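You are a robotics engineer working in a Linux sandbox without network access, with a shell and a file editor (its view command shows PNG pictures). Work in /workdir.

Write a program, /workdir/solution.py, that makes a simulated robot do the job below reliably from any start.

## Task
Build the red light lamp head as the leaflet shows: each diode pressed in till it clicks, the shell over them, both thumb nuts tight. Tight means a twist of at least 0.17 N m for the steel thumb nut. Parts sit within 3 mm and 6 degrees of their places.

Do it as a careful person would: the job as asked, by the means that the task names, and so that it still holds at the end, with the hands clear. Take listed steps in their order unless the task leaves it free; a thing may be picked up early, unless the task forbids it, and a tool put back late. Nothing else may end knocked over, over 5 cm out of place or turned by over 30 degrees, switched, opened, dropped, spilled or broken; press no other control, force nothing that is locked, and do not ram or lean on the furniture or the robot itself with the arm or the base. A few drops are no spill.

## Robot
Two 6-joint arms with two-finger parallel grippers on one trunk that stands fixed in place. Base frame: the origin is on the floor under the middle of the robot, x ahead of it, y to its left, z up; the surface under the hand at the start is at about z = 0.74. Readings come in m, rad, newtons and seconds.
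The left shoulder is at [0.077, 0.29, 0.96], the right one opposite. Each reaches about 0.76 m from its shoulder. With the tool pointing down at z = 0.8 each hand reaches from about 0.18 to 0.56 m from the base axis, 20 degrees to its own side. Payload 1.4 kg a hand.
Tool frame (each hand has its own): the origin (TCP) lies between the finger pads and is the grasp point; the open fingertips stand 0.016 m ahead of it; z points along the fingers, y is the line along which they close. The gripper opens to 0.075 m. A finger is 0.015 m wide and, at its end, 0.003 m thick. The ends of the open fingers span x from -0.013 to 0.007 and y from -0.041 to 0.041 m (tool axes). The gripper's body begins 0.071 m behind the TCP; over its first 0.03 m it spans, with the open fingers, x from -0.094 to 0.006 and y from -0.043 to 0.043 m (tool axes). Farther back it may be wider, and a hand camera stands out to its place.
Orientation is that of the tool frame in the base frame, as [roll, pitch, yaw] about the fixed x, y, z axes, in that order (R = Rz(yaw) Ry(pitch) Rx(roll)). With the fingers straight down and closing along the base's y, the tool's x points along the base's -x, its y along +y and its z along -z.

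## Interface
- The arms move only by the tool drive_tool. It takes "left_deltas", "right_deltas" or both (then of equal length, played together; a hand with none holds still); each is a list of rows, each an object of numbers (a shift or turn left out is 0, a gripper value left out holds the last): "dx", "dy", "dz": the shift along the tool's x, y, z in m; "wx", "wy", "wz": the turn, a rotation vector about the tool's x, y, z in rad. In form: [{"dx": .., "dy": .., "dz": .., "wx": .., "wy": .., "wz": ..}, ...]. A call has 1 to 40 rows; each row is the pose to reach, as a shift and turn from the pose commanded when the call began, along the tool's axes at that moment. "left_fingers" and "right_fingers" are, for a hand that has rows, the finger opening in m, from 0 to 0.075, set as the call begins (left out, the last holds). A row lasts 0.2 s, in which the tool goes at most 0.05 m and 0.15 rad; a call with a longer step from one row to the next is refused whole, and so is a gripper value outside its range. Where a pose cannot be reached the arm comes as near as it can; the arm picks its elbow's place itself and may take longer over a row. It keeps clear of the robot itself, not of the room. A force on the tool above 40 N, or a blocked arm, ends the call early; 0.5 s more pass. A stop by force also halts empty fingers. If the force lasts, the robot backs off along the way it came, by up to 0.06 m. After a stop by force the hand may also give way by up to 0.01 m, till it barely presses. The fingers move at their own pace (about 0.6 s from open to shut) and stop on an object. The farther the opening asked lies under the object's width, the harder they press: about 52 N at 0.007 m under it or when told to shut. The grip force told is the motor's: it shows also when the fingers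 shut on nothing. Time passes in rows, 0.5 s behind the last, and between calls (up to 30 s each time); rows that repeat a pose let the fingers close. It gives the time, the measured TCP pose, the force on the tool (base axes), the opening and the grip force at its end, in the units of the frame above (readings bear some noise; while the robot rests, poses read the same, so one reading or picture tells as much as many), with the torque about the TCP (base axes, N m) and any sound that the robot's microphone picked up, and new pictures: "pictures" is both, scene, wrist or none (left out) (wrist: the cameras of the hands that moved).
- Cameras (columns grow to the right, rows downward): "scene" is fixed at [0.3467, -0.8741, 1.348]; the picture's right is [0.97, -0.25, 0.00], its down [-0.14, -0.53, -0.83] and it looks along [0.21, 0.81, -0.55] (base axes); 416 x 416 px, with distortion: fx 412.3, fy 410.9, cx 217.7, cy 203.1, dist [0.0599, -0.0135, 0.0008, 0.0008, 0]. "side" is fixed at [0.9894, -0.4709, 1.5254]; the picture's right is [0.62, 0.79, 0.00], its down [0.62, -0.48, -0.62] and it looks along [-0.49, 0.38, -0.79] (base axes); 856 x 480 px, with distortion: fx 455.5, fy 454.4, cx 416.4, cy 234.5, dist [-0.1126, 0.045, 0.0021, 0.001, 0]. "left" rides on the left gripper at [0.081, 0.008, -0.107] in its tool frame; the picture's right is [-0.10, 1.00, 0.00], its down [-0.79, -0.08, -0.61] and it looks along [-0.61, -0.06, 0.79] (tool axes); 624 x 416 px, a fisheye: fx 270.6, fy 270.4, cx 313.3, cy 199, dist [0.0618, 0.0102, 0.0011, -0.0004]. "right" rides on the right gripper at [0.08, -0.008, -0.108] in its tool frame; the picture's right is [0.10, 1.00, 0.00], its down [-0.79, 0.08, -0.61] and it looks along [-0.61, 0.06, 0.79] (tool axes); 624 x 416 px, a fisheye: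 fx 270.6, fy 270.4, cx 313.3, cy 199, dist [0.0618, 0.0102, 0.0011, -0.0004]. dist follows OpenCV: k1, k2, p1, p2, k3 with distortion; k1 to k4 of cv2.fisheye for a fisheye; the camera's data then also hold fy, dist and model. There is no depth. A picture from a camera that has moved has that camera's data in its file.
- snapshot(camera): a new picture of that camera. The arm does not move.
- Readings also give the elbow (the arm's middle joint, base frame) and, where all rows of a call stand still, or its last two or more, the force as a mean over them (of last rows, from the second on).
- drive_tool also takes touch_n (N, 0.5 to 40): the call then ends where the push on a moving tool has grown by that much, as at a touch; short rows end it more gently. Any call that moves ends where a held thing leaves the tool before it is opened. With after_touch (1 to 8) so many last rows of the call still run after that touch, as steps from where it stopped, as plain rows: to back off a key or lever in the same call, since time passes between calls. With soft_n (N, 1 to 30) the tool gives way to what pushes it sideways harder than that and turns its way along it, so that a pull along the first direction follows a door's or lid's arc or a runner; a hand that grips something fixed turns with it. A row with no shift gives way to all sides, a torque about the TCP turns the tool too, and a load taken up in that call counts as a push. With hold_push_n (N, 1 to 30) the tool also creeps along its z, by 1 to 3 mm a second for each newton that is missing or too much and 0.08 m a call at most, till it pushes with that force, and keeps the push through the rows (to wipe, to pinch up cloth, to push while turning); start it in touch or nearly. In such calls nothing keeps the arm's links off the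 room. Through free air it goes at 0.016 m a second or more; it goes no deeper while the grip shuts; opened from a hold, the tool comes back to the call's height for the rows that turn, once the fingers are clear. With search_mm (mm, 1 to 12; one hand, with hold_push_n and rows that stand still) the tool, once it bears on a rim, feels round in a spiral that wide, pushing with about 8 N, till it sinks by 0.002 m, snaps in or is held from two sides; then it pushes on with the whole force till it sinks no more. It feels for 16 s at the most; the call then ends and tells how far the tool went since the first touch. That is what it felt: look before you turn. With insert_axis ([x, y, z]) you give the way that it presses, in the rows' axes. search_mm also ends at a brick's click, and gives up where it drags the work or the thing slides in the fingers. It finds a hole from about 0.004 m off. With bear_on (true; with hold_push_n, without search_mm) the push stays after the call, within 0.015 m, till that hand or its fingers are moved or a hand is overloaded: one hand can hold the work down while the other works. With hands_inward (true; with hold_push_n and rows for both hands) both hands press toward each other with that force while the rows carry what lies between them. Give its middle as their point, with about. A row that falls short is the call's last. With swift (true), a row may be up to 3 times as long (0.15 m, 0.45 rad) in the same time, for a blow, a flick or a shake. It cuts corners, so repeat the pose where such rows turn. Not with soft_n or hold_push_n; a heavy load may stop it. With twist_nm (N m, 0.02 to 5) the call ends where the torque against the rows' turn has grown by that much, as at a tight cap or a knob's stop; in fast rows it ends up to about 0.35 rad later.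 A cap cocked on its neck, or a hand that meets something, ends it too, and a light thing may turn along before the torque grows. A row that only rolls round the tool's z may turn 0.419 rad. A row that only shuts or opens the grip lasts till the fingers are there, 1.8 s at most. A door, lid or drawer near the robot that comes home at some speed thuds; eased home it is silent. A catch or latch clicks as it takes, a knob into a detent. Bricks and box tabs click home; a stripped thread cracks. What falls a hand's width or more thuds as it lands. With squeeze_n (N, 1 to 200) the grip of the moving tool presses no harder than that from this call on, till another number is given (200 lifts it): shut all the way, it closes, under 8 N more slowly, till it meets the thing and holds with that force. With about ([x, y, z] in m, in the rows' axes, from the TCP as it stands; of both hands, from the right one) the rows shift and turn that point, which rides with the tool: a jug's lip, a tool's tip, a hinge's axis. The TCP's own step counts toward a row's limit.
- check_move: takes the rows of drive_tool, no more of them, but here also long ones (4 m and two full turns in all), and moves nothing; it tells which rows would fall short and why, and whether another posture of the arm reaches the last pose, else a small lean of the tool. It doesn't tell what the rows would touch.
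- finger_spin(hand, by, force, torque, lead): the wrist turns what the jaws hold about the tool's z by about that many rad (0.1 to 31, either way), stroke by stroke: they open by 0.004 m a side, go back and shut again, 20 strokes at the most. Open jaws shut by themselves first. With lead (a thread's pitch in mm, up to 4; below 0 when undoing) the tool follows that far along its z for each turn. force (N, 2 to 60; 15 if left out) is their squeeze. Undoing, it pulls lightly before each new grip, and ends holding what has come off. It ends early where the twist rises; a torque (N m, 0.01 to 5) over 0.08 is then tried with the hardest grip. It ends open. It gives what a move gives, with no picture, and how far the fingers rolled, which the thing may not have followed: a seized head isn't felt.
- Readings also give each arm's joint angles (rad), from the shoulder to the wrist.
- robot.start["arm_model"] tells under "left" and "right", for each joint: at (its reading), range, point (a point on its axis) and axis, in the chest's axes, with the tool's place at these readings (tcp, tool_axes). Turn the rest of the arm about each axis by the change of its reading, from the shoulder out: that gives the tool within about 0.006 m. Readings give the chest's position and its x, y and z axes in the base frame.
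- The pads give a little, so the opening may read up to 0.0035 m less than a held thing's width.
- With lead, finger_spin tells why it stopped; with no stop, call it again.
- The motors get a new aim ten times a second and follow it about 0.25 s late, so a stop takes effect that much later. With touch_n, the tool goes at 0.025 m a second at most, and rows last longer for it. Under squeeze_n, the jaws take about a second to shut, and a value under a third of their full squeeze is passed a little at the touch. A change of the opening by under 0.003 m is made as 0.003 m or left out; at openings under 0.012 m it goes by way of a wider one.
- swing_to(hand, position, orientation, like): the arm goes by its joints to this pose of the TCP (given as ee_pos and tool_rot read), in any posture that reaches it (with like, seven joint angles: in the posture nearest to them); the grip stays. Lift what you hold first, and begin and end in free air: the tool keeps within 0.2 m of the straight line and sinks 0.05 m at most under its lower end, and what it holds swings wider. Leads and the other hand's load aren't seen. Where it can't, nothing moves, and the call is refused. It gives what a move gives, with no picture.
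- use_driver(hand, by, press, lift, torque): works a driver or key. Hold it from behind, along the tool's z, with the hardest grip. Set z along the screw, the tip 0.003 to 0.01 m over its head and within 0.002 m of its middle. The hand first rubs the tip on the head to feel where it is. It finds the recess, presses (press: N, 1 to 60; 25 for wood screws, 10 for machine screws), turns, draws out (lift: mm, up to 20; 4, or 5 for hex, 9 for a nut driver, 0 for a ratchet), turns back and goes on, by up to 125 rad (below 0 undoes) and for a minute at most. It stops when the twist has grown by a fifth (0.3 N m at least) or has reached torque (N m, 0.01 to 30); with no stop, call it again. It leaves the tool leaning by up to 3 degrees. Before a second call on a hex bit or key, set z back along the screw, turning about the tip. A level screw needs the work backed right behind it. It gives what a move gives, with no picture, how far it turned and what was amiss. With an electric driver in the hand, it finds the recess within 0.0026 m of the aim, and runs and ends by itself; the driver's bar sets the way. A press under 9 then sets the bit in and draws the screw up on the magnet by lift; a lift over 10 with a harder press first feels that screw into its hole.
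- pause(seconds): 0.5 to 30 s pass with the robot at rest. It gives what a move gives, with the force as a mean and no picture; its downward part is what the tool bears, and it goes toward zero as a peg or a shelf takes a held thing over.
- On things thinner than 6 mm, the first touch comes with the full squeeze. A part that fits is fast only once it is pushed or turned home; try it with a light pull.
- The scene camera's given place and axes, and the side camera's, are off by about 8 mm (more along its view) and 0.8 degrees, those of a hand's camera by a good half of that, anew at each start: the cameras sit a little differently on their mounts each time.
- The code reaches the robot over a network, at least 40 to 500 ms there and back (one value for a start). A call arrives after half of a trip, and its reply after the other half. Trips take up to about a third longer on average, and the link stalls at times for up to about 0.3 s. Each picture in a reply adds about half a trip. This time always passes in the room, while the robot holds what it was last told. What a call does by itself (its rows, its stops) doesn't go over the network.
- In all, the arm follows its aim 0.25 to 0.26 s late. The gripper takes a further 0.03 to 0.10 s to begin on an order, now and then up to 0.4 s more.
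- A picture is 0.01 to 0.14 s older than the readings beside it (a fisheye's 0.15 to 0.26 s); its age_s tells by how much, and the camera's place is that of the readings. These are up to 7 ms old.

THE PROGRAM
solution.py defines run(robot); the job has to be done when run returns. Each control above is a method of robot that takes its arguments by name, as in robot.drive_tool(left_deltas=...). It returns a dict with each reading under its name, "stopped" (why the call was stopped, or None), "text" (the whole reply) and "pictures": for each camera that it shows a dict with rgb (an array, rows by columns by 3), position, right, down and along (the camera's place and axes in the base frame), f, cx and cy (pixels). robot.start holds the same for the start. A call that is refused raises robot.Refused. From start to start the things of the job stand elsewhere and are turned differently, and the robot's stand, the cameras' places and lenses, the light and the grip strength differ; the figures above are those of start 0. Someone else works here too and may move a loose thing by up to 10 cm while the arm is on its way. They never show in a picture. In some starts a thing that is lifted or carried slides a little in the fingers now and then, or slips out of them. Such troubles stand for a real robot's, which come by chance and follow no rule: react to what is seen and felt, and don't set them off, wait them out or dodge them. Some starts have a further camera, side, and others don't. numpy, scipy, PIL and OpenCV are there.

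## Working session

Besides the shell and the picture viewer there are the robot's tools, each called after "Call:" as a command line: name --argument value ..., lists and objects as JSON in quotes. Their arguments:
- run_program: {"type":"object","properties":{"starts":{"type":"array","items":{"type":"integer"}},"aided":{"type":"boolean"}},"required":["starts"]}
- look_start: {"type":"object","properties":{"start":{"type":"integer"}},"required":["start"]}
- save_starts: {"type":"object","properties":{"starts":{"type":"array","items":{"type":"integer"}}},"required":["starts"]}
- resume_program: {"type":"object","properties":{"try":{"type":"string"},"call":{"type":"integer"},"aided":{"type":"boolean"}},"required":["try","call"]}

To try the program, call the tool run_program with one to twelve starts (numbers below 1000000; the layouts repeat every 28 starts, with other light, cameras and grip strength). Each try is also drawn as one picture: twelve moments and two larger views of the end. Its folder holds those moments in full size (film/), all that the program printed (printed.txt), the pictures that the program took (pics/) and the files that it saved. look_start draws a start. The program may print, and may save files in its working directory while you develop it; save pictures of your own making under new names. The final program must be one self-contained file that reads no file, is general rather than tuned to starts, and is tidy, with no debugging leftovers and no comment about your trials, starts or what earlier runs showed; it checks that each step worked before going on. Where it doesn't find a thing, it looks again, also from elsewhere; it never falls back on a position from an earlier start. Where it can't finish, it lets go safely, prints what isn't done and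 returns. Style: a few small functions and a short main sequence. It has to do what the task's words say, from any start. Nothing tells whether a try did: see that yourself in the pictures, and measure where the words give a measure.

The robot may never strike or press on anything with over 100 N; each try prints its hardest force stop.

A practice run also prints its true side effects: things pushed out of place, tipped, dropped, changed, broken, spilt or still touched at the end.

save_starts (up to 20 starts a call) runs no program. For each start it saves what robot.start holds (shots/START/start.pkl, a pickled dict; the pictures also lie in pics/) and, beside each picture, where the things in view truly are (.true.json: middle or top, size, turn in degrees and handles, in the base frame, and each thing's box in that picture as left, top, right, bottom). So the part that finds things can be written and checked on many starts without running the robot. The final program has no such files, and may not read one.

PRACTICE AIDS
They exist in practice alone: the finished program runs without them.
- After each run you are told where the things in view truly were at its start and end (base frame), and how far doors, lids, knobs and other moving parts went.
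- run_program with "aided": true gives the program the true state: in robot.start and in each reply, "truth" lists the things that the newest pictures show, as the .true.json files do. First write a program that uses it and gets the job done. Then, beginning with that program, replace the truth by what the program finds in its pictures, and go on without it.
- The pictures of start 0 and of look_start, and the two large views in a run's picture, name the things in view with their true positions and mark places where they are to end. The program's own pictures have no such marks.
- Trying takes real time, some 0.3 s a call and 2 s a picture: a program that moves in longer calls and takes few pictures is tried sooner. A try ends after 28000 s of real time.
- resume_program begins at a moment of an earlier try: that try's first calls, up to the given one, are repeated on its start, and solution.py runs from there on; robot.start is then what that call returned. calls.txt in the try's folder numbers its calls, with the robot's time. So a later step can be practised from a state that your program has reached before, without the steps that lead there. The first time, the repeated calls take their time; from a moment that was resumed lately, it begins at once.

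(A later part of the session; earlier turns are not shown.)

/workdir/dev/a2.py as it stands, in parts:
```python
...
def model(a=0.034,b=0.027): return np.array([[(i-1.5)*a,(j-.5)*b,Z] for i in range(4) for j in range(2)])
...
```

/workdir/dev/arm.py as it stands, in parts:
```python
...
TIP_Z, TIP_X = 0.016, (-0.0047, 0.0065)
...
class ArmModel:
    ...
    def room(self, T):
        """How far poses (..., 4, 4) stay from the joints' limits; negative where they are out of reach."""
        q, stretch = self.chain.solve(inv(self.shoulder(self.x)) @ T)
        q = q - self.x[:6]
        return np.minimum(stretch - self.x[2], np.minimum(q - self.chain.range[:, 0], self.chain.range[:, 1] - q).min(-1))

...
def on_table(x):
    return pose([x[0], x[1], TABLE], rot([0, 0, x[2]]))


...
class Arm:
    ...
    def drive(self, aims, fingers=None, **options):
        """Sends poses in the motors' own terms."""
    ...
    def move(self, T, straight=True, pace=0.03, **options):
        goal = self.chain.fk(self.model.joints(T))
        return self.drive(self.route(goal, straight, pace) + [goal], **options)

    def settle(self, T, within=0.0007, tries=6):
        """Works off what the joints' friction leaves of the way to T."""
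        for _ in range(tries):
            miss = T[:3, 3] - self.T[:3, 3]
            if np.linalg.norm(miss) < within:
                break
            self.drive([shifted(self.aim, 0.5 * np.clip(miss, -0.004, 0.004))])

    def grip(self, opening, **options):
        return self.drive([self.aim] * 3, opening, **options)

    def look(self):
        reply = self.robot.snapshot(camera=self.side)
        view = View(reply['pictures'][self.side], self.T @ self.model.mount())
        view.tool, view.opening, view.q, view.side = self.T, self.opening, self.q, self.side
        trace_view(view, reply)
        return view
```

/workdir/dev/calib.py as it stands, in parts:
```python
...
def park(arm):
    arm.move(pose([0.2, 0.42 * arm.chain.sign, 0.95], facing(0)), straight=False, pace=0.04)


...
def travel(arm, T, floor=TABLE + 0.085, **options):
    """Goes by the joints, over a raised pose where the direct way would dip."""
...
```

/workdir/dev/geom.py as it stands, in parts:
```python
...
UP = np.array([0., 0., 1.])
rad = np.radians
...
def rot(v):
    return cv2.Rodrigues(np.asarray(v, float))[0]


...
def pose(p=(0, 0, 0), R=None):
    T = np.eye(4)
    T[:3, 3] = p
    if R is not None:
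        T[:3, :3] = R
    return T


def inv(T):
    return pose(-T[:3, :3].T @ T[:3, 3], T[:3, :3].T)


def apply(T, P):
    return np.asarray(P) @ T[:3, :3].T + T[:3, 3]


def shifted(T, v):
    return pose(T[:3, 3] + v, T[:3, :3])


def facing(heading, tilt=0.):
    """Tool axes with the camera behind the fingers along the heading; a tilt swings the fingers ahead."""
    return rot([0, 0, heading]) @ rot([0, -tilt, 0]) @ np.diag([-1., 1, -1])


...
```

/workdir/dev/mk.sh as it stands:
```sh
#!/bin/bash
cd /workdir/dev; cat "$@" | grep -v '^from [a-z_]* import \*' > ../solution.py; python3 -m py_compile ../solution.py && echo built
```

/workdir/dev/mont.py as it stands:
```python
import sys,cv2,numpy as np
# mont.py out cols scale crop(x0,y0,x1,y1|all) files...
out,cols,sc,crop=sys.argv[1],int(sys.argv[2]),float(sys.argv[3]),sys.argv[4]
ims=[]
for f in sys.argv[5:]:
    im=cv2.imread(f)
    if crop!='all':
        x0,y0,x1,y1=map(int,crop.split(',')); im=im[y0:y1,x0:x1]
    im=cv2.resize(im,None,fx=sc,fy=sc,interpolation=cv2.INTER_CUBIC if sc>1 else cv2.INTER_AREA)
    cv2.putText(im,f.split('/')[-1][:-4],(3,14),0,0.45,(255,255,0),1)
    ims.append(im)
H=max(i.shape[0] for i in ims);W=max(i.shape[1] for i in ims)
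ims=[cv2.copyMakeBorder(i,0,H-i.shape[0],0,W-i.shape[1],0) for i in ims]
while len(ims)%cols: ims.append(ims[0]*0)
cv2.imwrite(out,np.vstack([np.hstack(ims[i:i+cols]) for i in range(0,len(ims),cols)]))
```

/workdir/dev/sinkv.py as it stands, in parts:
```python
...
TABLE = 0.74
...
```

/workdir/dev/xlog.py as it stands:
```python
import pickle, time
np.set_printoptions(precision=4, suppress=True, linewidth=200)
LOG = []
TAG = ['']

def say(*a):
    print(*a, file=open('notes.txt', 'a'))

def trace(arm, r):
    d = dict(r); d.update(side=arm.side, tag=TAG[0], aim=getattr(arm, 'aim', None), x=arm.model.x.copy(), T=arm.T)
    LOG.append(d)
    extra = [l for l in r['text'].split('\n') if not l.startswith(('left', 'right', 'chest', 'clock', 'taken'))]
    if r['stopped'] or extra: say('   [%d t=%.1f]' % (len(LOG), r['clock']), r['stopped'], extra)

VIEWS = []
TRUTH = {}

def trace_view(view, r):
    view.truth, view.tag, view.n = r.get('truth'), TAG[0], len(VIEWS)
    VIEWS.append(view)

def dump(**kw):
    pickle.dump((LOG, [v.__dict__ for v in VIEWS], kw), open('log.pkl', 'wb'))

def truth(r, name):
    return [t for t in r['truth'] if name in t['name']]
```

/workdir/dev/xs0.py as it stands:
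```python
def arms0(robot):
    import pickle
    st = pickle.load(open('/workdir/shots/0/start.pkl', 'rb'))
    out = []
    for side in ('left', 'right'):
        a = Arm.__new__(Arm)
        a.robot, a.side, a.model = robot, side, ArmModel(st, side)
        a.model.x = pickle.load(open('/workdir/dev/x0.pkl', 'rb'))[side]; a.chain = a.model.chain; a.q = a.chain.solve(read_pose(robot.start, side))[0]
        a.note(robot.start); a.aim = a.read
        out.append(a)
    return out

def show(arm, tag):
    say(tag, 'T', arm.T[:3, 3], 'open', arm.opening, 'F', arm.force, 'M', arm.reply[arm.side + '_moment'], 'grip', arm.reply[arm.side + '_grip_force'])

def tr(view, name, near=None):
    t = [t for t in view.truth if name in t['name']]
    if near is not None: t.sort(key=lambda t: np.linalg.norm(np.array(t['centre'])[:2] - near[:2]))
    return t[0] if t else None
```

View /workdir/v/m.png

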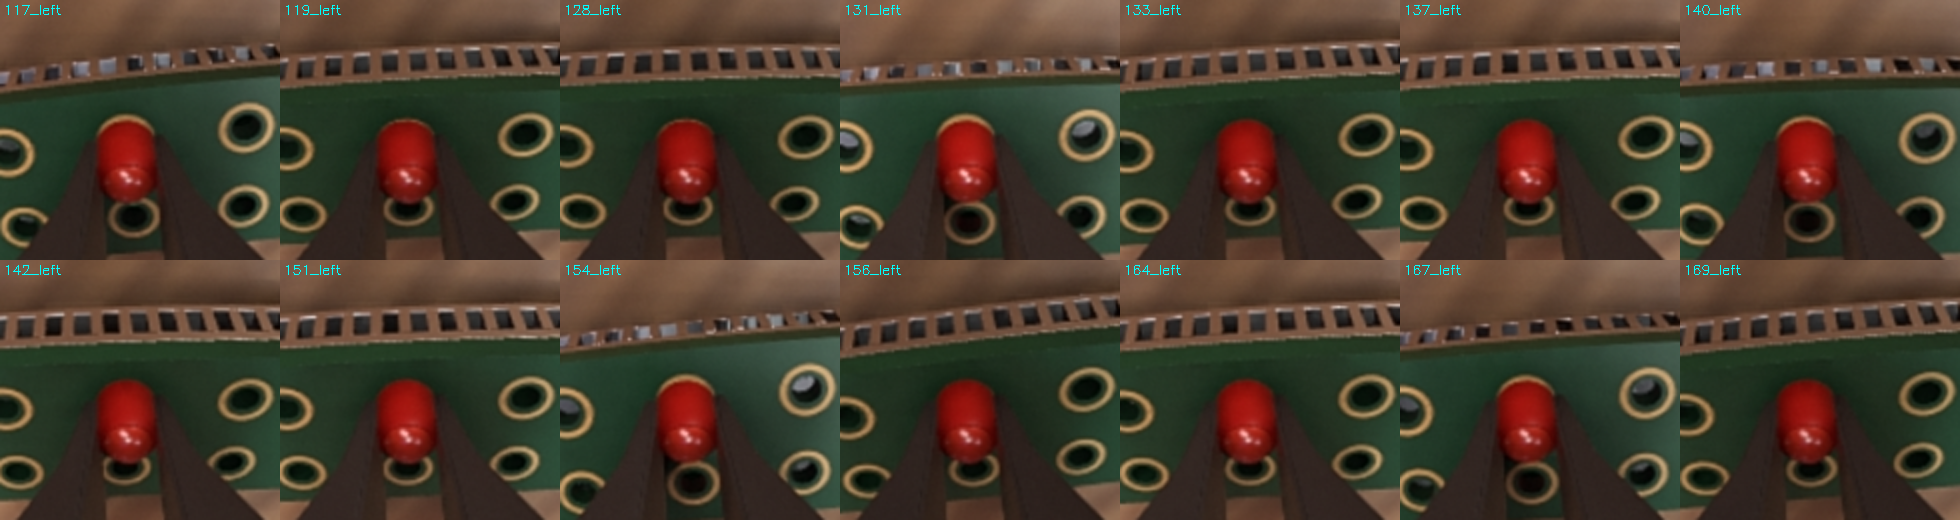

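```bash
cd /workdir/dev && tail -1 ../runs/016_start0/calls.txt; cat > x10.py <<'E'
def run(robot):
    L, R = arms0(robot)
    np.set_printoptions(precision=1)
    L.move(shifted(L.T, -UP * 0.012), pace=0.004); L.grip(0.03); L.move(shifted(L.T, UP * 0.06), pace=0.01); L.aim = L.read
    v = L.look(); say(tr(v, 'red', L.T[:3, 3]), tr(v, 'sink'))
    tips = np.array([[x, y, 0.016] for x in TIP_X for y in (-0.0175, 0.0175)])
    for head, tilt, roll in [(-30, 0, 0), (-30, 40, 0), (-30, 46, 0), (-30, 50, 0), (-30, 54, 0), (-30, 60, 0), (-30, 0, 25), (-30, 0, 40), (-30, 0, 50), (-30, 30, 35), (-30, 30, -35), (-110, -36, 0), (-110, -40, 0), (-110, -44, 0), (-110, -48, 0), (-110, -55, 0), (-110, -30, 30)]:
        Rt = facing(rad(head), rad(tilt)) @ rot([rad(roll), 0, 0])
        T = pose([0.33, 0.24, TABLE - (tips @ Rt.T)[:, 2].min()], Rt)
        if L.model.room(T) < 0.03: say('no', head, tilt, roll); continue
        travel(L, shifted(T, UP * 0.08)); L.move(shifted(T, UP * 0.04)); L.aim = L.read
        L.move(shifted(T, -UP * 0.008), pace=0.002, touch_n=3)
        say(head, tilt, roll, 'tip height', (apply(L.T, tips)[:, 2].min() - TABLE) * 1e3, 'tilt', np.degrees(np.arccos(-L.T[2, 2])), L.force, L.reply['left_moment'])
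        L.move(shifted(T, UP * 0.08))
    dump()
E
sed -i "s/if r\['stopped'\] or extra: say(.*/if r['stopped'] or extra: say('   [%d t=%.1f]' % (len(LOG), r['clock']), [l.replace('; the commanded pose is now the measured one', '') for l in extra])/" xlog.py
./mk.sh geom.py cam.py sinkv.py arm.py calib.py xlog.py xs0.py x10.py
```

```text
140 225.8 s snapshot
built
```

Call:
resume_program --try "016_start0" --call 140 --aided true

```text
start 0: the program ran to its end; ended at 375 s after 64 calls; force stops 0; side effects: none; picture: runs/017_start0/film.png
truly, at the start (base frame, m): lamp heat sink middle [0.477, -0.133, 0.767], turned 15.0 degrees; lamp shell middle [0.55, -0.342, 0.751], turned 0.0 degrees; red diode middle [0.416, 0.026, 0.748], turned -159.0 degrees; black diode middle [0.539, -0.003, 0.756], turned 38.0 degrees; black diode middle [0.451, 0.103, 0.752], turned -85.0 degrees; red diode middle [0.46, 0.14, 0.748], turned 74.0 degrees; red diode middle [0.571, 0.13, 0.748], turned -66.0 degrees; black diode middle [0.468, -0.004, 0.756], turned -147.0 degrees; black diode middle [0.614, 0.027, 0.759], turned -90.0 degrees; red diode middle [0.614, 0.073, 0.759], turned -90.0 degrees; steel thumb nut middle [0.587, -0.412, 0.751], turned 17.0 degrees; steel thumb nut middle [0.485, -0.262, 0.747], turned -152.0 degrees; diode tray middle [0.545, 0.05, 0.746], turned -90.0 degrees; shell tray middle [0.55, -0.37, 0.746], turned -90.0 degrees
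truly, at the end (base frame, m): lamp heat sink middle [0.338, -0.057, 0.767], turned 41.0 degrees; lamp shell middle [0.55, -0.342, 0.751], turned 0.0 degrees; red diode middle [0.416, 0.026, 0.748], turned -159.0 degrees; black diode middle [0.539, -0.003, 0.756], turned 38.0 degrees; black diode middle [0.451, 0.103, 0.752], turned -85.0 degrees; red diode middle [0.316, -0.058, 0.774], turned 132.0 degrees; red diode middle [0.571, 0.13, 0.748], turned -66.0 degrees; black diode middle [0.468, -0.004, 0.756], turned -147.0 degrees; black diode middle [0.614, 0.027, 0.759], turned -90.0 degrees; red diode middle [0.614, 0.073, 0.759], turned -90.0 degrees; steel thumb nut middle [0.587, -0.412, 0.751], turned 17.0 degrees; steel thumb nut middle [0.485, -0.262, 0.747], turned -152.0 degrees; diode tray middle [0.545, 0.05, 0.746], turned -90.0 degrees; shell tray middle [0.55, -0.37, 0.746], turned -90.0 degrees
```

```bash
cd /workdir && cat runs/017_start0/notes.txt | sed 's/  */ /g' | cut -c1-330
```

```text
{'name': 'red diode', 'centre': [0.316, -0.058, 0.774], 'size': [0.016, 0.016, 0.025], 'yaw': 132.0, 'tilt': 4, 'foot_top_z': [0.761, 0.788]} {'name': 'lamp heat sink', 'centre': [0.338, -0.057, 0.767], 'size': [0.19, 0.056, 0.054], 'yaw': 41.0, 'tilt': 0, 'foot_top_z': [0.74, 0.794]}
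 [8 t=234.4] ["stopped in row 23 (left hand): the force on the tool changed by as much as was asked; the commanded pose now lies on the row's line, as far along as the tool got"]
-30 0 0 tip height -0.5781479506222764 tilt 0.25490138285588987 [1.7 0.2 2.9] [-0.01, 0.02, -0.01]
 [12 t=245.1] ["stopped in row 23 (left hand): the force on the tool changed by as much as was asked; the commanded pose now lies on the row's line, as far along as the tool got"]
-30 40 0 tip height -0.14572147367541977 tilt 40.47694686770843 [-1.4 -0.4 1.2] [0.0, 0.01, -0.01]
 [16 t=254.9] ["stopped in row 23 (left hand): the force on the tool changed by as much as was asked; the commanded pose now lies on the row's line, as far along as the tool got"]
-30 46 0 tip height -0.6197211979999118 tilt 46.04402662291076 [-0.8 0.4 2. ] [0.02, -0.01, 0.05]
 [20 t=265.0] ["stopped in row 23 (left hand): the force on the tool changed by as much as was asked; the commanded pose now lies on the row's line, as far along as the tool got"]
-30 50 0 tip height -1.0604836306512544 tilt 50.18031335326871 [-0.5 -0.5 -0.8] [-0.01, 0.0, -0.03]
no -30 54 0
no -30 60 0
 [24 t=276.1] ["stopped in row 23 (left hand): the force on the tool changed by as much as was asked; the commanded pose now lies on the row's line, as far along as the tool got"]
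-30 0 25 tip height 0.03268589409533007 tilt 25.06718457285321 [ 1.6 -0.9 1.9] [0.0, 0.0, -0.02]
 [28 t=285.8] ["stopped in row 22 (left hand): the force on the tool changed by as much as was asked; the commanded pose now lies on the row's line, as far along as the tool got"]
-30 0 40 tip height -0.03443938826119819 tilt 40.10621429142019 [ 1.8 -0.6 1. ] [0.01, -0.06, -0.03]
 [32 t=295.8] ["stopped in row 23 (left hand): the force on the tool changed by as much as was asked; the commanded pose now lies on the row's line, as far along as the tool got"]
-30 0 50 tip height -0.11722211076337086 tilt 50.36807238940107 [0.7 0.3 0.5] [0.0, 0.03, 0.01]
 [36 t=306.4] ["stopped in row 22 (left hand): the force on the tool changed by as much as was asked; the commanded pose now lies on the row's line, as far along as the tool got"]
-30 30 35 tip height -0.3093472847872647 tilt 45.180811644308974 [-0.5 -0.3 0.4] [-0.01, 0.01, 0.03]
 [40 t=317.9] ["stopped in row 23 (left hand): the force on the tool changed by as much as was asked; the commanded pose now lies on the row's line, as far along as the tool got"]
-30 30 -35 tip height -0.037674770466678 tilt 45.122968026175556 [ 0.3 -1.3 0.5] [-0.01, 0.0, 0.01]
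 [44 t=330.1] ["stopped in row 22 (left hand): the force on the tool changed by as much as was asked; the commanded pose now lies on the row's line, as far along as the tool got"]
-110 -36 0 tip height 0.5075638354575807 tilt 36.0577393359966 [ 1.2 -0.1 -0.6] [0.03, 0.03, 0.05]
 [48 t=339.6] ["stopped in row 21 (left hand): the force on the tool changed by as much as was asked; the commanded pose now lies on the row's line, as far along as the tool got"]
-110 -40 0 tip height 3.824327068038147 tilt 40.00099882955451 [ 0.3 -1.2 0.9] [-0.15, 0.06, 0.02]
 [52 t=348.4] ["stopped in row 17 (left hand): the force on the tool changed by as much as was asked; the commanded pose now lies on the row's line, as far along as the tool got"]
-110 -44 0 tip height 11.715118116298662 tilt 44.100948068776205 [-0.2 -2.2 0.6] [-0.28, 0.07, 0.06]
 [56 t=356.2] ["stopped in row 13 (left hand): the force on the tool changed by as much as was asked; the commanded pose now lies on the row's line, as far along as the tool got"]
-110 -48 0 tip height 19.293403041221403 tilt 48.14584038161667 [0.2 0.5 1.1] [-0.01, 0.02, 0.0]
 [60 t=363.0] ["stopped in row 7 (left hand): the force on the tool changed by as much as was asked; the commanded pose now lies on the row's line, as far along as the tool got"]
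-110 -55 0 tip height 32.81025900158552 tilt 55.22232704657698 [ 0.7 -0.8 0. ] [-0.09, 0.03, -0.01]
 [64 t=373.3] ["stopped in row 22 (left hand): the force on the tool changed by as much as was asked; the commanded pose now lies on the row's line, as far along as the tool got"]
-110 -30 30 tip height 0.9882928498371468 tilt 41.26541847325538 [ 0.4 -0.8 0.8] [-0.12, -0.03, 0.04]
```

```bash
cd /workdir/dev && tail -1 ../runs/017_start0/calls.txt; cat > x11.py <<'E'
def run(robot):
    L, R = arms0(robot)
    np.set_printoptions(precision=1)
    park(L)
    c = np.array([0.55, -0.342, 0.751])
    Rg = facing(0, rad(10))
    G = pose(c + UP * 0.0125 - [0.004, 0, 0], Rg)
    travel(R, shifted(G, [-0.06, 0, 0.07])); R.aim = R.read; R.look()
    R.move(shifted(G, [-0.06, 0, 0.025])); R.look()
    R.move(shifted(G, [0, 0, 0.025])); R.settle(shifted(G, [0, 0, 0.025])); R.look()
    R.move(G, pace=0.005); R.settle(G); R.grip(0, squeeze_n=25); show(R, 'grip'); R.look()
    R.move(shifted(G, UP * 0.07), pace=0.015); v = R.look(); t = tr(v, 'lamp shell'); say(t, apply(inv(R.T), np.array(t['centre'])) * 1e3, R.force)
    S = on_table([0.338, -0.057, rad(41)])
    hand = inv(G) @ pose(c)
    P = S @ pose([0, 0, 0.035]) @ inv(hand)
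    travel(R, shifted(P, UP * 0.06)); R.look()
    def rep(tag):
        v = R.look(); t = tr(v, 'lamp shell'); s = tr(v, 'sink')
        say(tag, 'T-P', S[:3, :3].T @ (R.T[:3, 3] - P[:3, 3]) * 1e3, 'F', S[:3, :3].T @ R.force, 'true', S[:3, :3].T @ (np.array(t['centre']) - S[:3, 3]) * 1e3, t['yaw'], t['tilt'], s and (s['centre'], s['yaw']))
        return np.array(t['centre'])
    R.move(shifted(P, UP * 0.022), pace=0.01); R.settle(shifted(P, UP * 0.022)); c = rep('hover')
    P = shifted(P, (S[:3, 3] - c + R.T[:3, 3] - P[:3, 3]) * [1, 1, 0])
    R.settle(shifted(P, UP * 0.02), 0.0005); rep('hover')
    R.drive([R.aim] * 5, hold_push_n=8, search_mm=4, insert_axis=(R.T[:3, :3].T @ -UP).tolist()); rep('search')
    R.grip(0.07); rep('open')
    R.move(shifted(R.T, UP * 0.05), pace=0.01); R.aim = R.read; rep('up')
    dump()
E
./mk.sh geom.py cam.py sinkv.py arm.py calib.py xlog.py xs0.py x11.py
```

```text
204 374.8 s drive_tool
built
```

Call:
resume_program --try "017_start0" --call 144 --aided true

```text
start 0: the program ran to its end; ended at 292 s after 43 calls; force stops 0; side effects: none; picture: runs/018_start0/film.png
truly, at the start (base frame, m): lamp heat sink middle [0.477, -0.133, 0.767], turned 15.0 degrees; lamp shell middle [0.55, -0.342, 0.751], turned 0.0 degrees; red diode middle [0.416, 0.026, 0.748], turned -159.0 degrees; black diode middle [0.539, -0.003, 0.756], turned 38.0 degrees; black diode middle [0.451, 0.103, 0.752], turned -85.0 degrees; red diode middle [0.46, 0.14, 0.748], turned 74.0 degrees; red diode middle [0.571, 0.13, 0.748], turned -66.0 degrees; black diode middle [0.468, -0.004, 0.756], turned -147.0 degrees; black diode middle [0.614, 0.027, 0.759], turned -90.0 degrees; red diode middle [0.614, 0.073,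 0.759], turned -90.0 degrees; steel thumb nut middle [0.587, -0.412, 0.751], turned 17.0 degrees; steel thumb nut middle [0.485, -0.262, 0.747], turned -152.0 degrees; diode tray middle [0.545, 0.05, 0.746], turned -90.0 degrees; shell tray middle [0.55, -0.37, 0.746], turned -90.0 degrees
truly, at the end (base frame, m): lamp heat sink middle [0.338, -0.057, 0.767], turned 41.0 degrees; lamp shell middle [0.338, -0.056, 0.774], turned 40.0 degrees; red diode middle [0.416, 0.026, 0.748], turned -159.0 degrees; black diode middle [0.539, -0.003, 0.756], turned 38.0 degrees; black diode middle [0.451, 0.103, 0.752], turned -85.0 degrees; red diode middle [0.317, -0.057, 0.774], turned 132.0 degrees; red diode middle [0.571, 0.13, 0.748], turned -66.0 degrees; black diode middle [0.468, -0.004, 0.756], turned -147.0 degrees; black diode middle [0.614, 0.027, 0.759], turned -90.0 degrees; red diode middle [0.614, 0.073, 0.759], turned -90.0 degrees; steel thumb nut middle [0.587, -0.412, 0.751], turned 17.0 degrees; steel thumb nut middle [0.485, -0.262, 0.747], turned -152.0 degrees; diode tray middle [0.545, 0.05, 0.746], turned -90.0 degrees; shell tray middle [0.55, -0.37, 0.746], turned -90.0 degrees
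```

```bash
cd /workdir && cat runs/018_start0/notes.txt | sed 's/  */ /g' | cut -c1-330;  python3 dev/mont.py v/m.png 4 1.4 150,0,480,300 $(ls runs/018_start0/pics/*.png | grep -v 000_ | tail -12)
```

```text
grip T [ 0.5 -0.3 0.8] open 0.0557 F [-0.8 0.2 1.7] M [-0.01, 0.03, 0.04] grip 26.1
{'name': 'lamp shell', 'centre': [0.548, -0.341, 0.819], 'size': [0.19, 0.056, 0.014], 'yaw': 0.0, 'tilt': 0, 'foot_top_z': [0.812, 0.827]} [-1.6 0.6 13.2] [ 0.6 -0.1 -0.2]
hover T-P [ 0.3 0.1 22.4] F [-0.5 -1.5 -0.1] true [-0.7 -0.8 57. ] 41.0 0 ([0.338, -0.057, 0.767], 41.0)
hover T-P [-0.6 0.1 18.7] F [ 1. -0.4 -1. ] true [-0.7 -0.8 54. ] 41.0 0 ([0.338, -0.057, 0.767], 41.0)
 [32 t=286.1] ['the right tool went since the first touch: [-0.0002, 0.0006, 0.0002]']
search T-P [ 0.1 0.3 -1.7] F [ 0.8 -1.9 9.2] true [ 0.7 0.8 35. ] 40.0 1 ([0.338, -0.057, 0.767], 41.0)
open T-P [ 0.6 0.2 -0.9] F [ 0.1 0.2 -0.4] true [ 0.7 0.8 34. ] 40.0 0 ([0.338, -0.057, 0.767], 41.0)
up T-P [ 0.9 0.8 45.4] F [-0.2 -0.5 -0.1] true [ 0.7 0.8 34. ] 40.0 0 ([0.338, -0.057, 0.767], 41.0)
```

View /workdir/v/m.png

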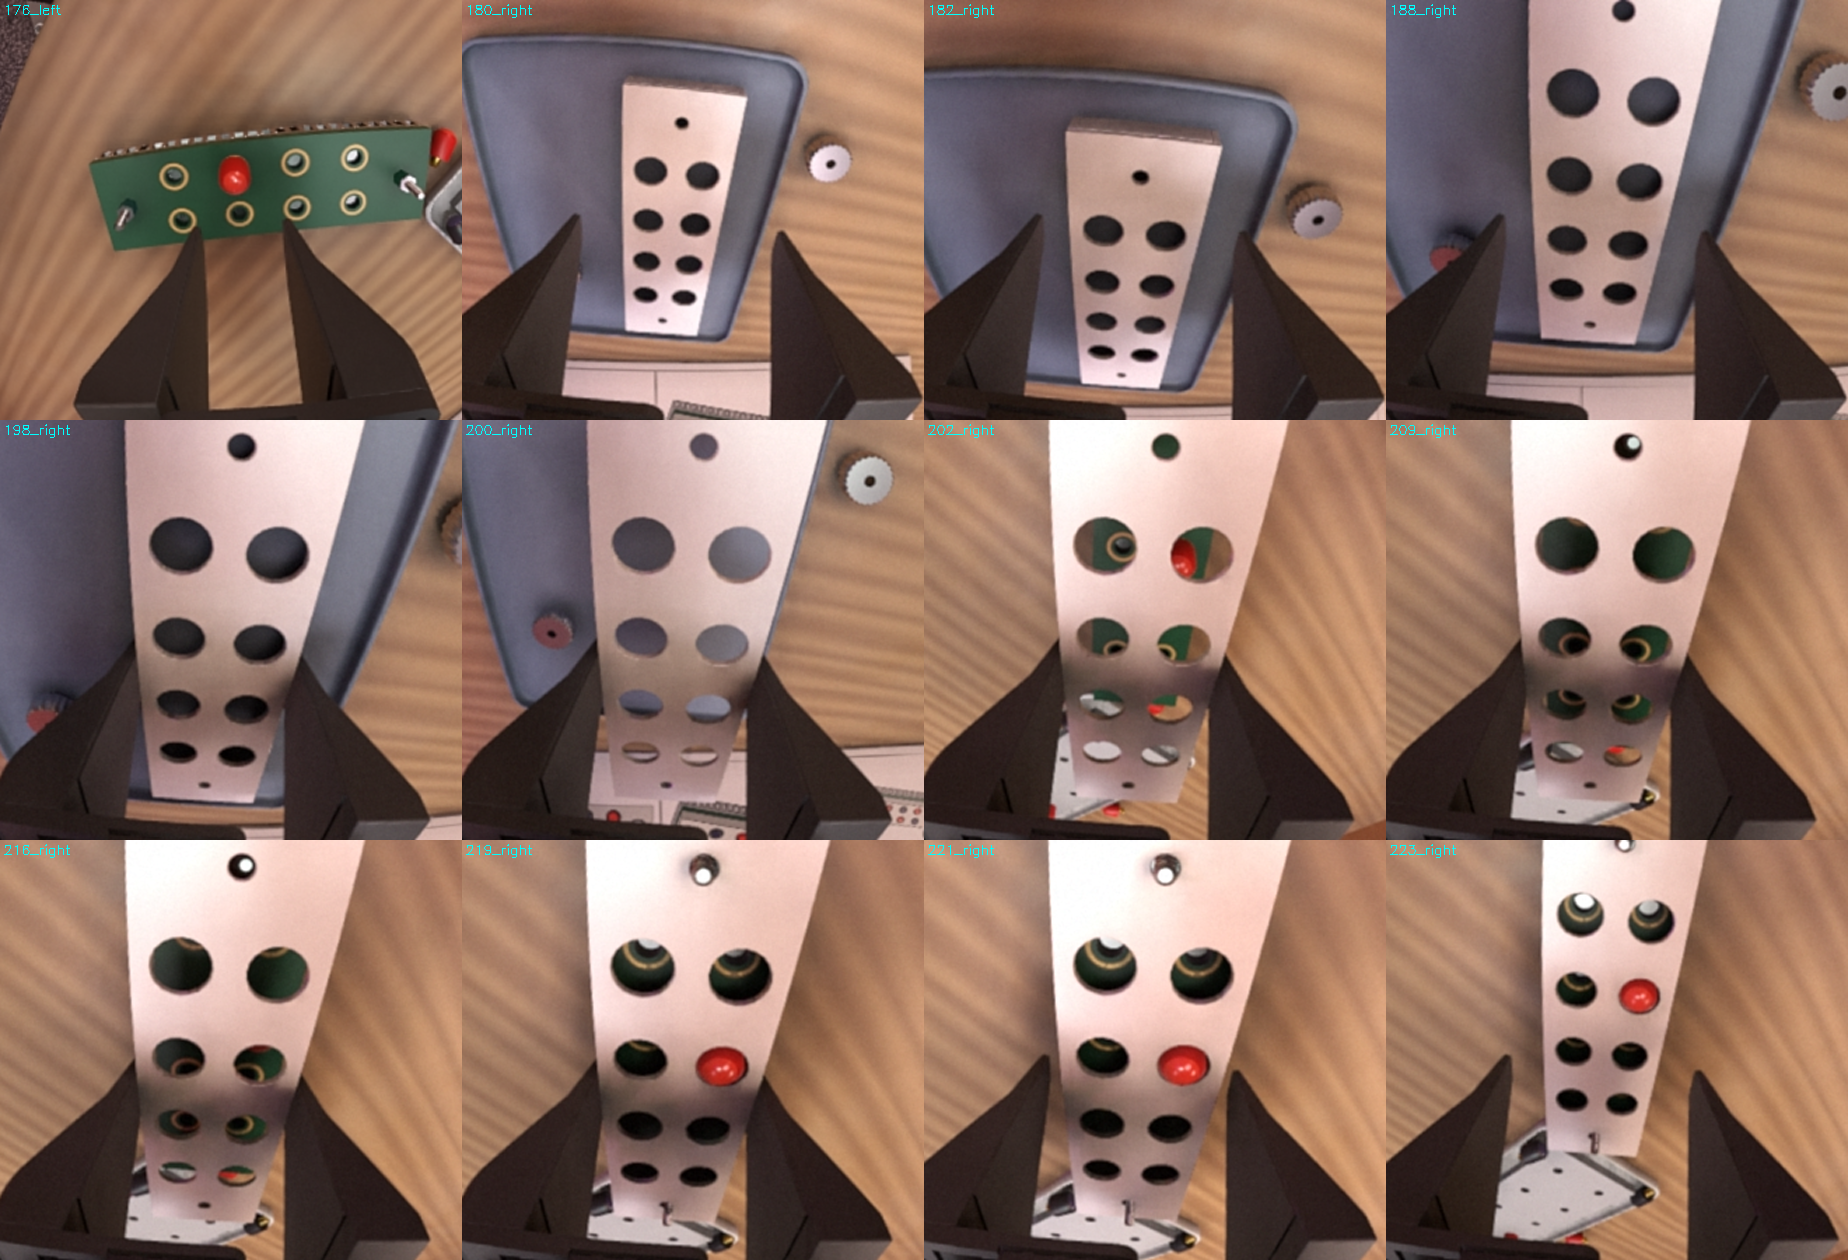

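```bash
cd /workdir/dev; ls; wc -l *.py; cat mk.sh; cat geom.py cam.py
```

```text
a1.py
a10.py
a11.py
a12.py
a13.py
a14.py
a15.py
a16.py
a2.py
a3.py
a4.py
a5.py
a6.py
a7.py
a8.py
a9.py
arm.py
cal.pkl
calib.py
cam.py
geom.py
kin.py
ld.py
mk.sh
mont.py
obs1.pkl
reach.py
sinkv.py
x0.pkl
x1.py
x10.py
x11.py
x2.py
x3.py
x4.py
x5.py
x6.py
x7.py
x8.py
x9.py
xbase.py
xlog.py
xs0.py
   17 a1.py
   16 a10.py
   38 a11.py
    9 a12.py
   42 a13.py
    4 a14.py
   28 a15.py
   17 a16.py
   68 a2.py
   26 a3.py
   25 a4.py
   29 a5.py
   39 a6.py
   53 a7.py
   12 a8.py
   20 a9.py
  192 arm.py
   62 calib.py
   56 cam.py
  107 geom.py
   45 kin.py
    9 ld.py
   15 mont.py
   18 reach.py
  123 sinkv.py
   22 x1.py
   15 x10.py
   27 x11.py
   28 x2.py
   16 x3.py
   23 x4.py
   19 x5.py
   14 x6.py
   31 x7.py
   14 x8.py
   24 x9.py
   63 xbase.py
   26 xlog.py
   19 xs0.py
 1411 total
#!/bin/bash
cd /workdir/dev; cat "$@" | grep -v '^from [a-z_]* import \*' > ../solution.py; python3 -m py_compile ../solution.py && echo built
import numpy as np
import cv2
from scipy.spatial.transform import Rotation
from scipy.optimize import least_squares

UP = np.array([0., 0., 1.])
rad = np.radians


def unit(v):
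    v = np.asarray(v, float)
    return v / np.linalg.norm(v, axis=-1, keepdims=True)


def rot(v):
    return cv2.Rodrigues(np.asarray(v, float))[0]


def rotvec(R):
    return Rotation.from_matrix(R).as_rotvec()


def pose(p=(0, 0, 0), R=None):
    T = np.eye(4)
    T[:3, 3] = p
    if R is not None:
        T[:3, :3] = R
    return T


def inv(T):
    return pose(-T[:3, :3].T @ T[:3, 3], T[:3, :3].T)


def apply(T, P):
    return np.asarray(P) @ T[:3, :3].T + T[:3, 3]


def shifted(T, v):
    return pose(T[:3, 3] + v, T[:3, :3])


def facing(heading, tilt=0.):
    """Tool axes with the camera behind the fingers along the heading; a tilt swings the fingers ahead."""
    return rot([0, 0, heading]) @ rot([0, -tilt, 0]) @ np.diag([-1., 1, -1])


class Chain:
    """Forward and inverse kinematics of one arm."""
    UPPER, FORE, WRIST, REACH_OUT = 0.264, np.array([0.245, 0.06]), 0.074, 0.02
    TOOL = np.array([0.044, 0, 0.1662])
    FLIP = np.diag([-1., 1, -1])

    def __init__(self, start, side):
        model = start['arm_model'][side]
        self.sign = 1 if side == 'left' else -1
        self.range = np.delete(np.array(model['range']), 2, 0)
        self.base = np.array(start['chest position']) + np.array(model['point'][0]) * [1, 1, 0]

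    def frames(self, q):
        """Points on the joints' axes, the axes, and the tool's pose."""
        s = self.sign
        R1 = rot([0, 0, -s * q[0]])
        shoulder = self.base + R1[:, 0] * self.REACH_OUT
        elbow = shoulder + R1 @ [np.sin(q[1]), 0, np.cos(q[1])] * self.UPPER
        wrist = elbow + R1 @ rot([0, q[1] + q[2] - np.pi / 2, 0]) @ [self.FORE[0], 0, self.FORE[1]]
        R4 = R1 @ rot([0, q[1] + q[2] + q[3] - np.pi, 0])
        hub = wrist - R4[:, 2] * self.WRIST
        R6 = R4 @ rot([s * (q[4] - np.pi / 2), 0, 0]) @ rot([0, 0, s * q[5]]) @ self.FLIP
        points = np.array([self.base, shoulder, elbow, wrist, hub, hub])
        axes = np.array([-s * UP, R1[:, 1], R1[:, 1], R1[:, 1], s * R4[:, 0], -s * R6[:, 2]])
        return points, axes, pose(hub + R6 @ self.TOOL, R6)

    def fk(self, q):
        return self.frames(q)[2]

    def solve(self, T):
        """Joint angles for poses (..., 4, 4), and how far the elbow stays from straight (negative: out of reach)."""
        s, R = self.sign, T[..., :3, :3]
        hub = T[..., :3, 3] - R @ self.TOOL - self.base
        yaw = np.arctan2(hub[..., 1], hub[..., 0])
        c, n = np.cos(yaw)[..., None], np.sin(yaw)[..., None]
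        M = R @ self.FLIP
        M0, M1, M2 = c * M[..., 0, :] + n * M[..., 1, :], c * M[..., 1, :] - n * M[..., 0, :], M[..., 2, :]
        pitch = np.arctan2(M0[..., 2], M2[..., 2])
        swing, roll = -np.arcsin(np.clip(M1[..., 2], -1, 1)), np.arctan2(M1[..., 0], M1[..., 1])
        x = np.hypot(hub[..., 0], hub[..., 1]) - self.REACH_OUT + self.WRIST * np.sin(pitch)
        z = hub[..., 2] + self.WRIST * np.cos(pitch)
        fore = np.hypot(*self.FORE)
        cos = (x * x + z * z - self.UPPER ** 2 - fore ** 2) / (2 * self.UPPER * fore)
        bend = np.arccos(np.clip(cos, -1, 1))
        q2 = np.arctan2(x, z) - np.arctan2(fore * np.sin(bend), self.UPPER + fore * np.cos(bend))
        q3 = bend + np.arctan2(self.FORE[1], self.FORE[0])
        q = np.stack([-s * yaw, q2, q3, pitch + np.pi - q2 - q3, np.pi / 2 + s * swing, s * roll], -1)
        return q, np.where(cos < 1, bend - 0.2, 1 - cos - 0.2)


def gauss_newton(miss, x, steps=5, h=1e-5, soft=None):
    """Least squares from x; misses beyond soft count less. Gives the solution, the misses and their slopes."""
    x = np.array(x, float)
    for _ in range(steps):
        r = miss(x)
        J = np.stack([(miss(x + h * e) - r) / h for e in np.eye(len(x))], -1)
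        w = np.ones_like(r) if soft is None else 1 / np.sqrt(1 + (r / soft) ** 2)
        J *= w[:, None]
        x -= np.linalg.lstsq(J, r * w, rcond=None)[0]
    return x, miss(x), J
from geom import *


class View:
    """A picture with its lens and the camera's pose T (camera to base frame)."""

    def __init__(self, pic, T=None):
        self.rgb = np.asarray(pic['rgb'])
        self.f, self.c = np.array([pic['f'], pic['fy']]), np.array([pic['cx'], pic['cy']])
        self.dist, self.fisheye = np.asarray(pic['dist'], float), pic['model'] == 'fisheye'
        axes = np.array([pic['right'], pic['down'], pic['along']]).T
        self.T = pose(pic['position'], Rotation.from_matrix(axes).as_matrix()) if T is None else T

    def lens(self, P):
        """Pixels of points given in the camera's frame."""
        k = self.dist
        if self.fisheye:
            r = np.hypot(P[..., 0], P[..., 1]) + 1e-12
            t = np.arctan2(r, P[..., 2])
            s = t * t
            xy = P[..., :2] * (t * (1 + s * (k[0] + s * (k[1] + s * (k[2] + s * k[3])))) / r)[..., None]
        else:
            x, y = np.moveaxis(np.clip(P[..., :2] / np.maximum(P[..., 2:], 1e-3), -1.5, 1.5), -1, 0)
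            s = x * x + y * y
            g = 1 + s * (k[0] + s * (k[1] + s * k[4]))
            xy = np.stack([x * g + 2 * k[2] * x * y + k[3] * (s + 2 * x * x), y * g + k[2] * (s + 2 * y * y) + 2 * k[3] * x * y], -1)
        return xy * self.f + self.c

    def pixels(self, P):
        return self.lens(apply(inv(self.T), P))

    def local_rays(self, uv):
        xy = (np.asarray(uv, float) - self.c) / self.f
        k = self.dist
        rd = np.linalg.norm(xy, axis=-1, keepdims=True) + 1e-12
        r = rd.copy()
        for _ in range(8):
            s = r * r
            r = rd / (1 + s * (k[0] + s * (k[1] + (s * (k[2] + s * k[3]) if self.fisheye else 0))))
        t = r if self.fisheye else np.arctan(r)
        return np.concatenate([xy / rd * np.sin(t), np.cos(t)], -1)

    def rays(self, uv):
        return self.local_rays(uv) @ self.T[:3, :3].T

    def on_plane(self, uv, z):
        d = self.rays(uv)
        return self.T[:3, 3] + d * ((z - self.T[2, 3]) / d[..., 2:])

    def sample(self, uv, image=None):
        """Values of the picture at these pixels."""
        uv = np.asarray(uv, np.float32)
        image = self.rgb.astype(np.float32) if image is None else image
        flat = uv.reshape(-1, uv.shape[-2], 2)
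        out = cv2.remap(image, flat[..., 0], flat[..., 1], cv2.INTER_LINEAR, borderMode=cv2.BORDER_CONSTANT)
        return out.reshape(uv.shape[:-1] + image.shape[2:])
```

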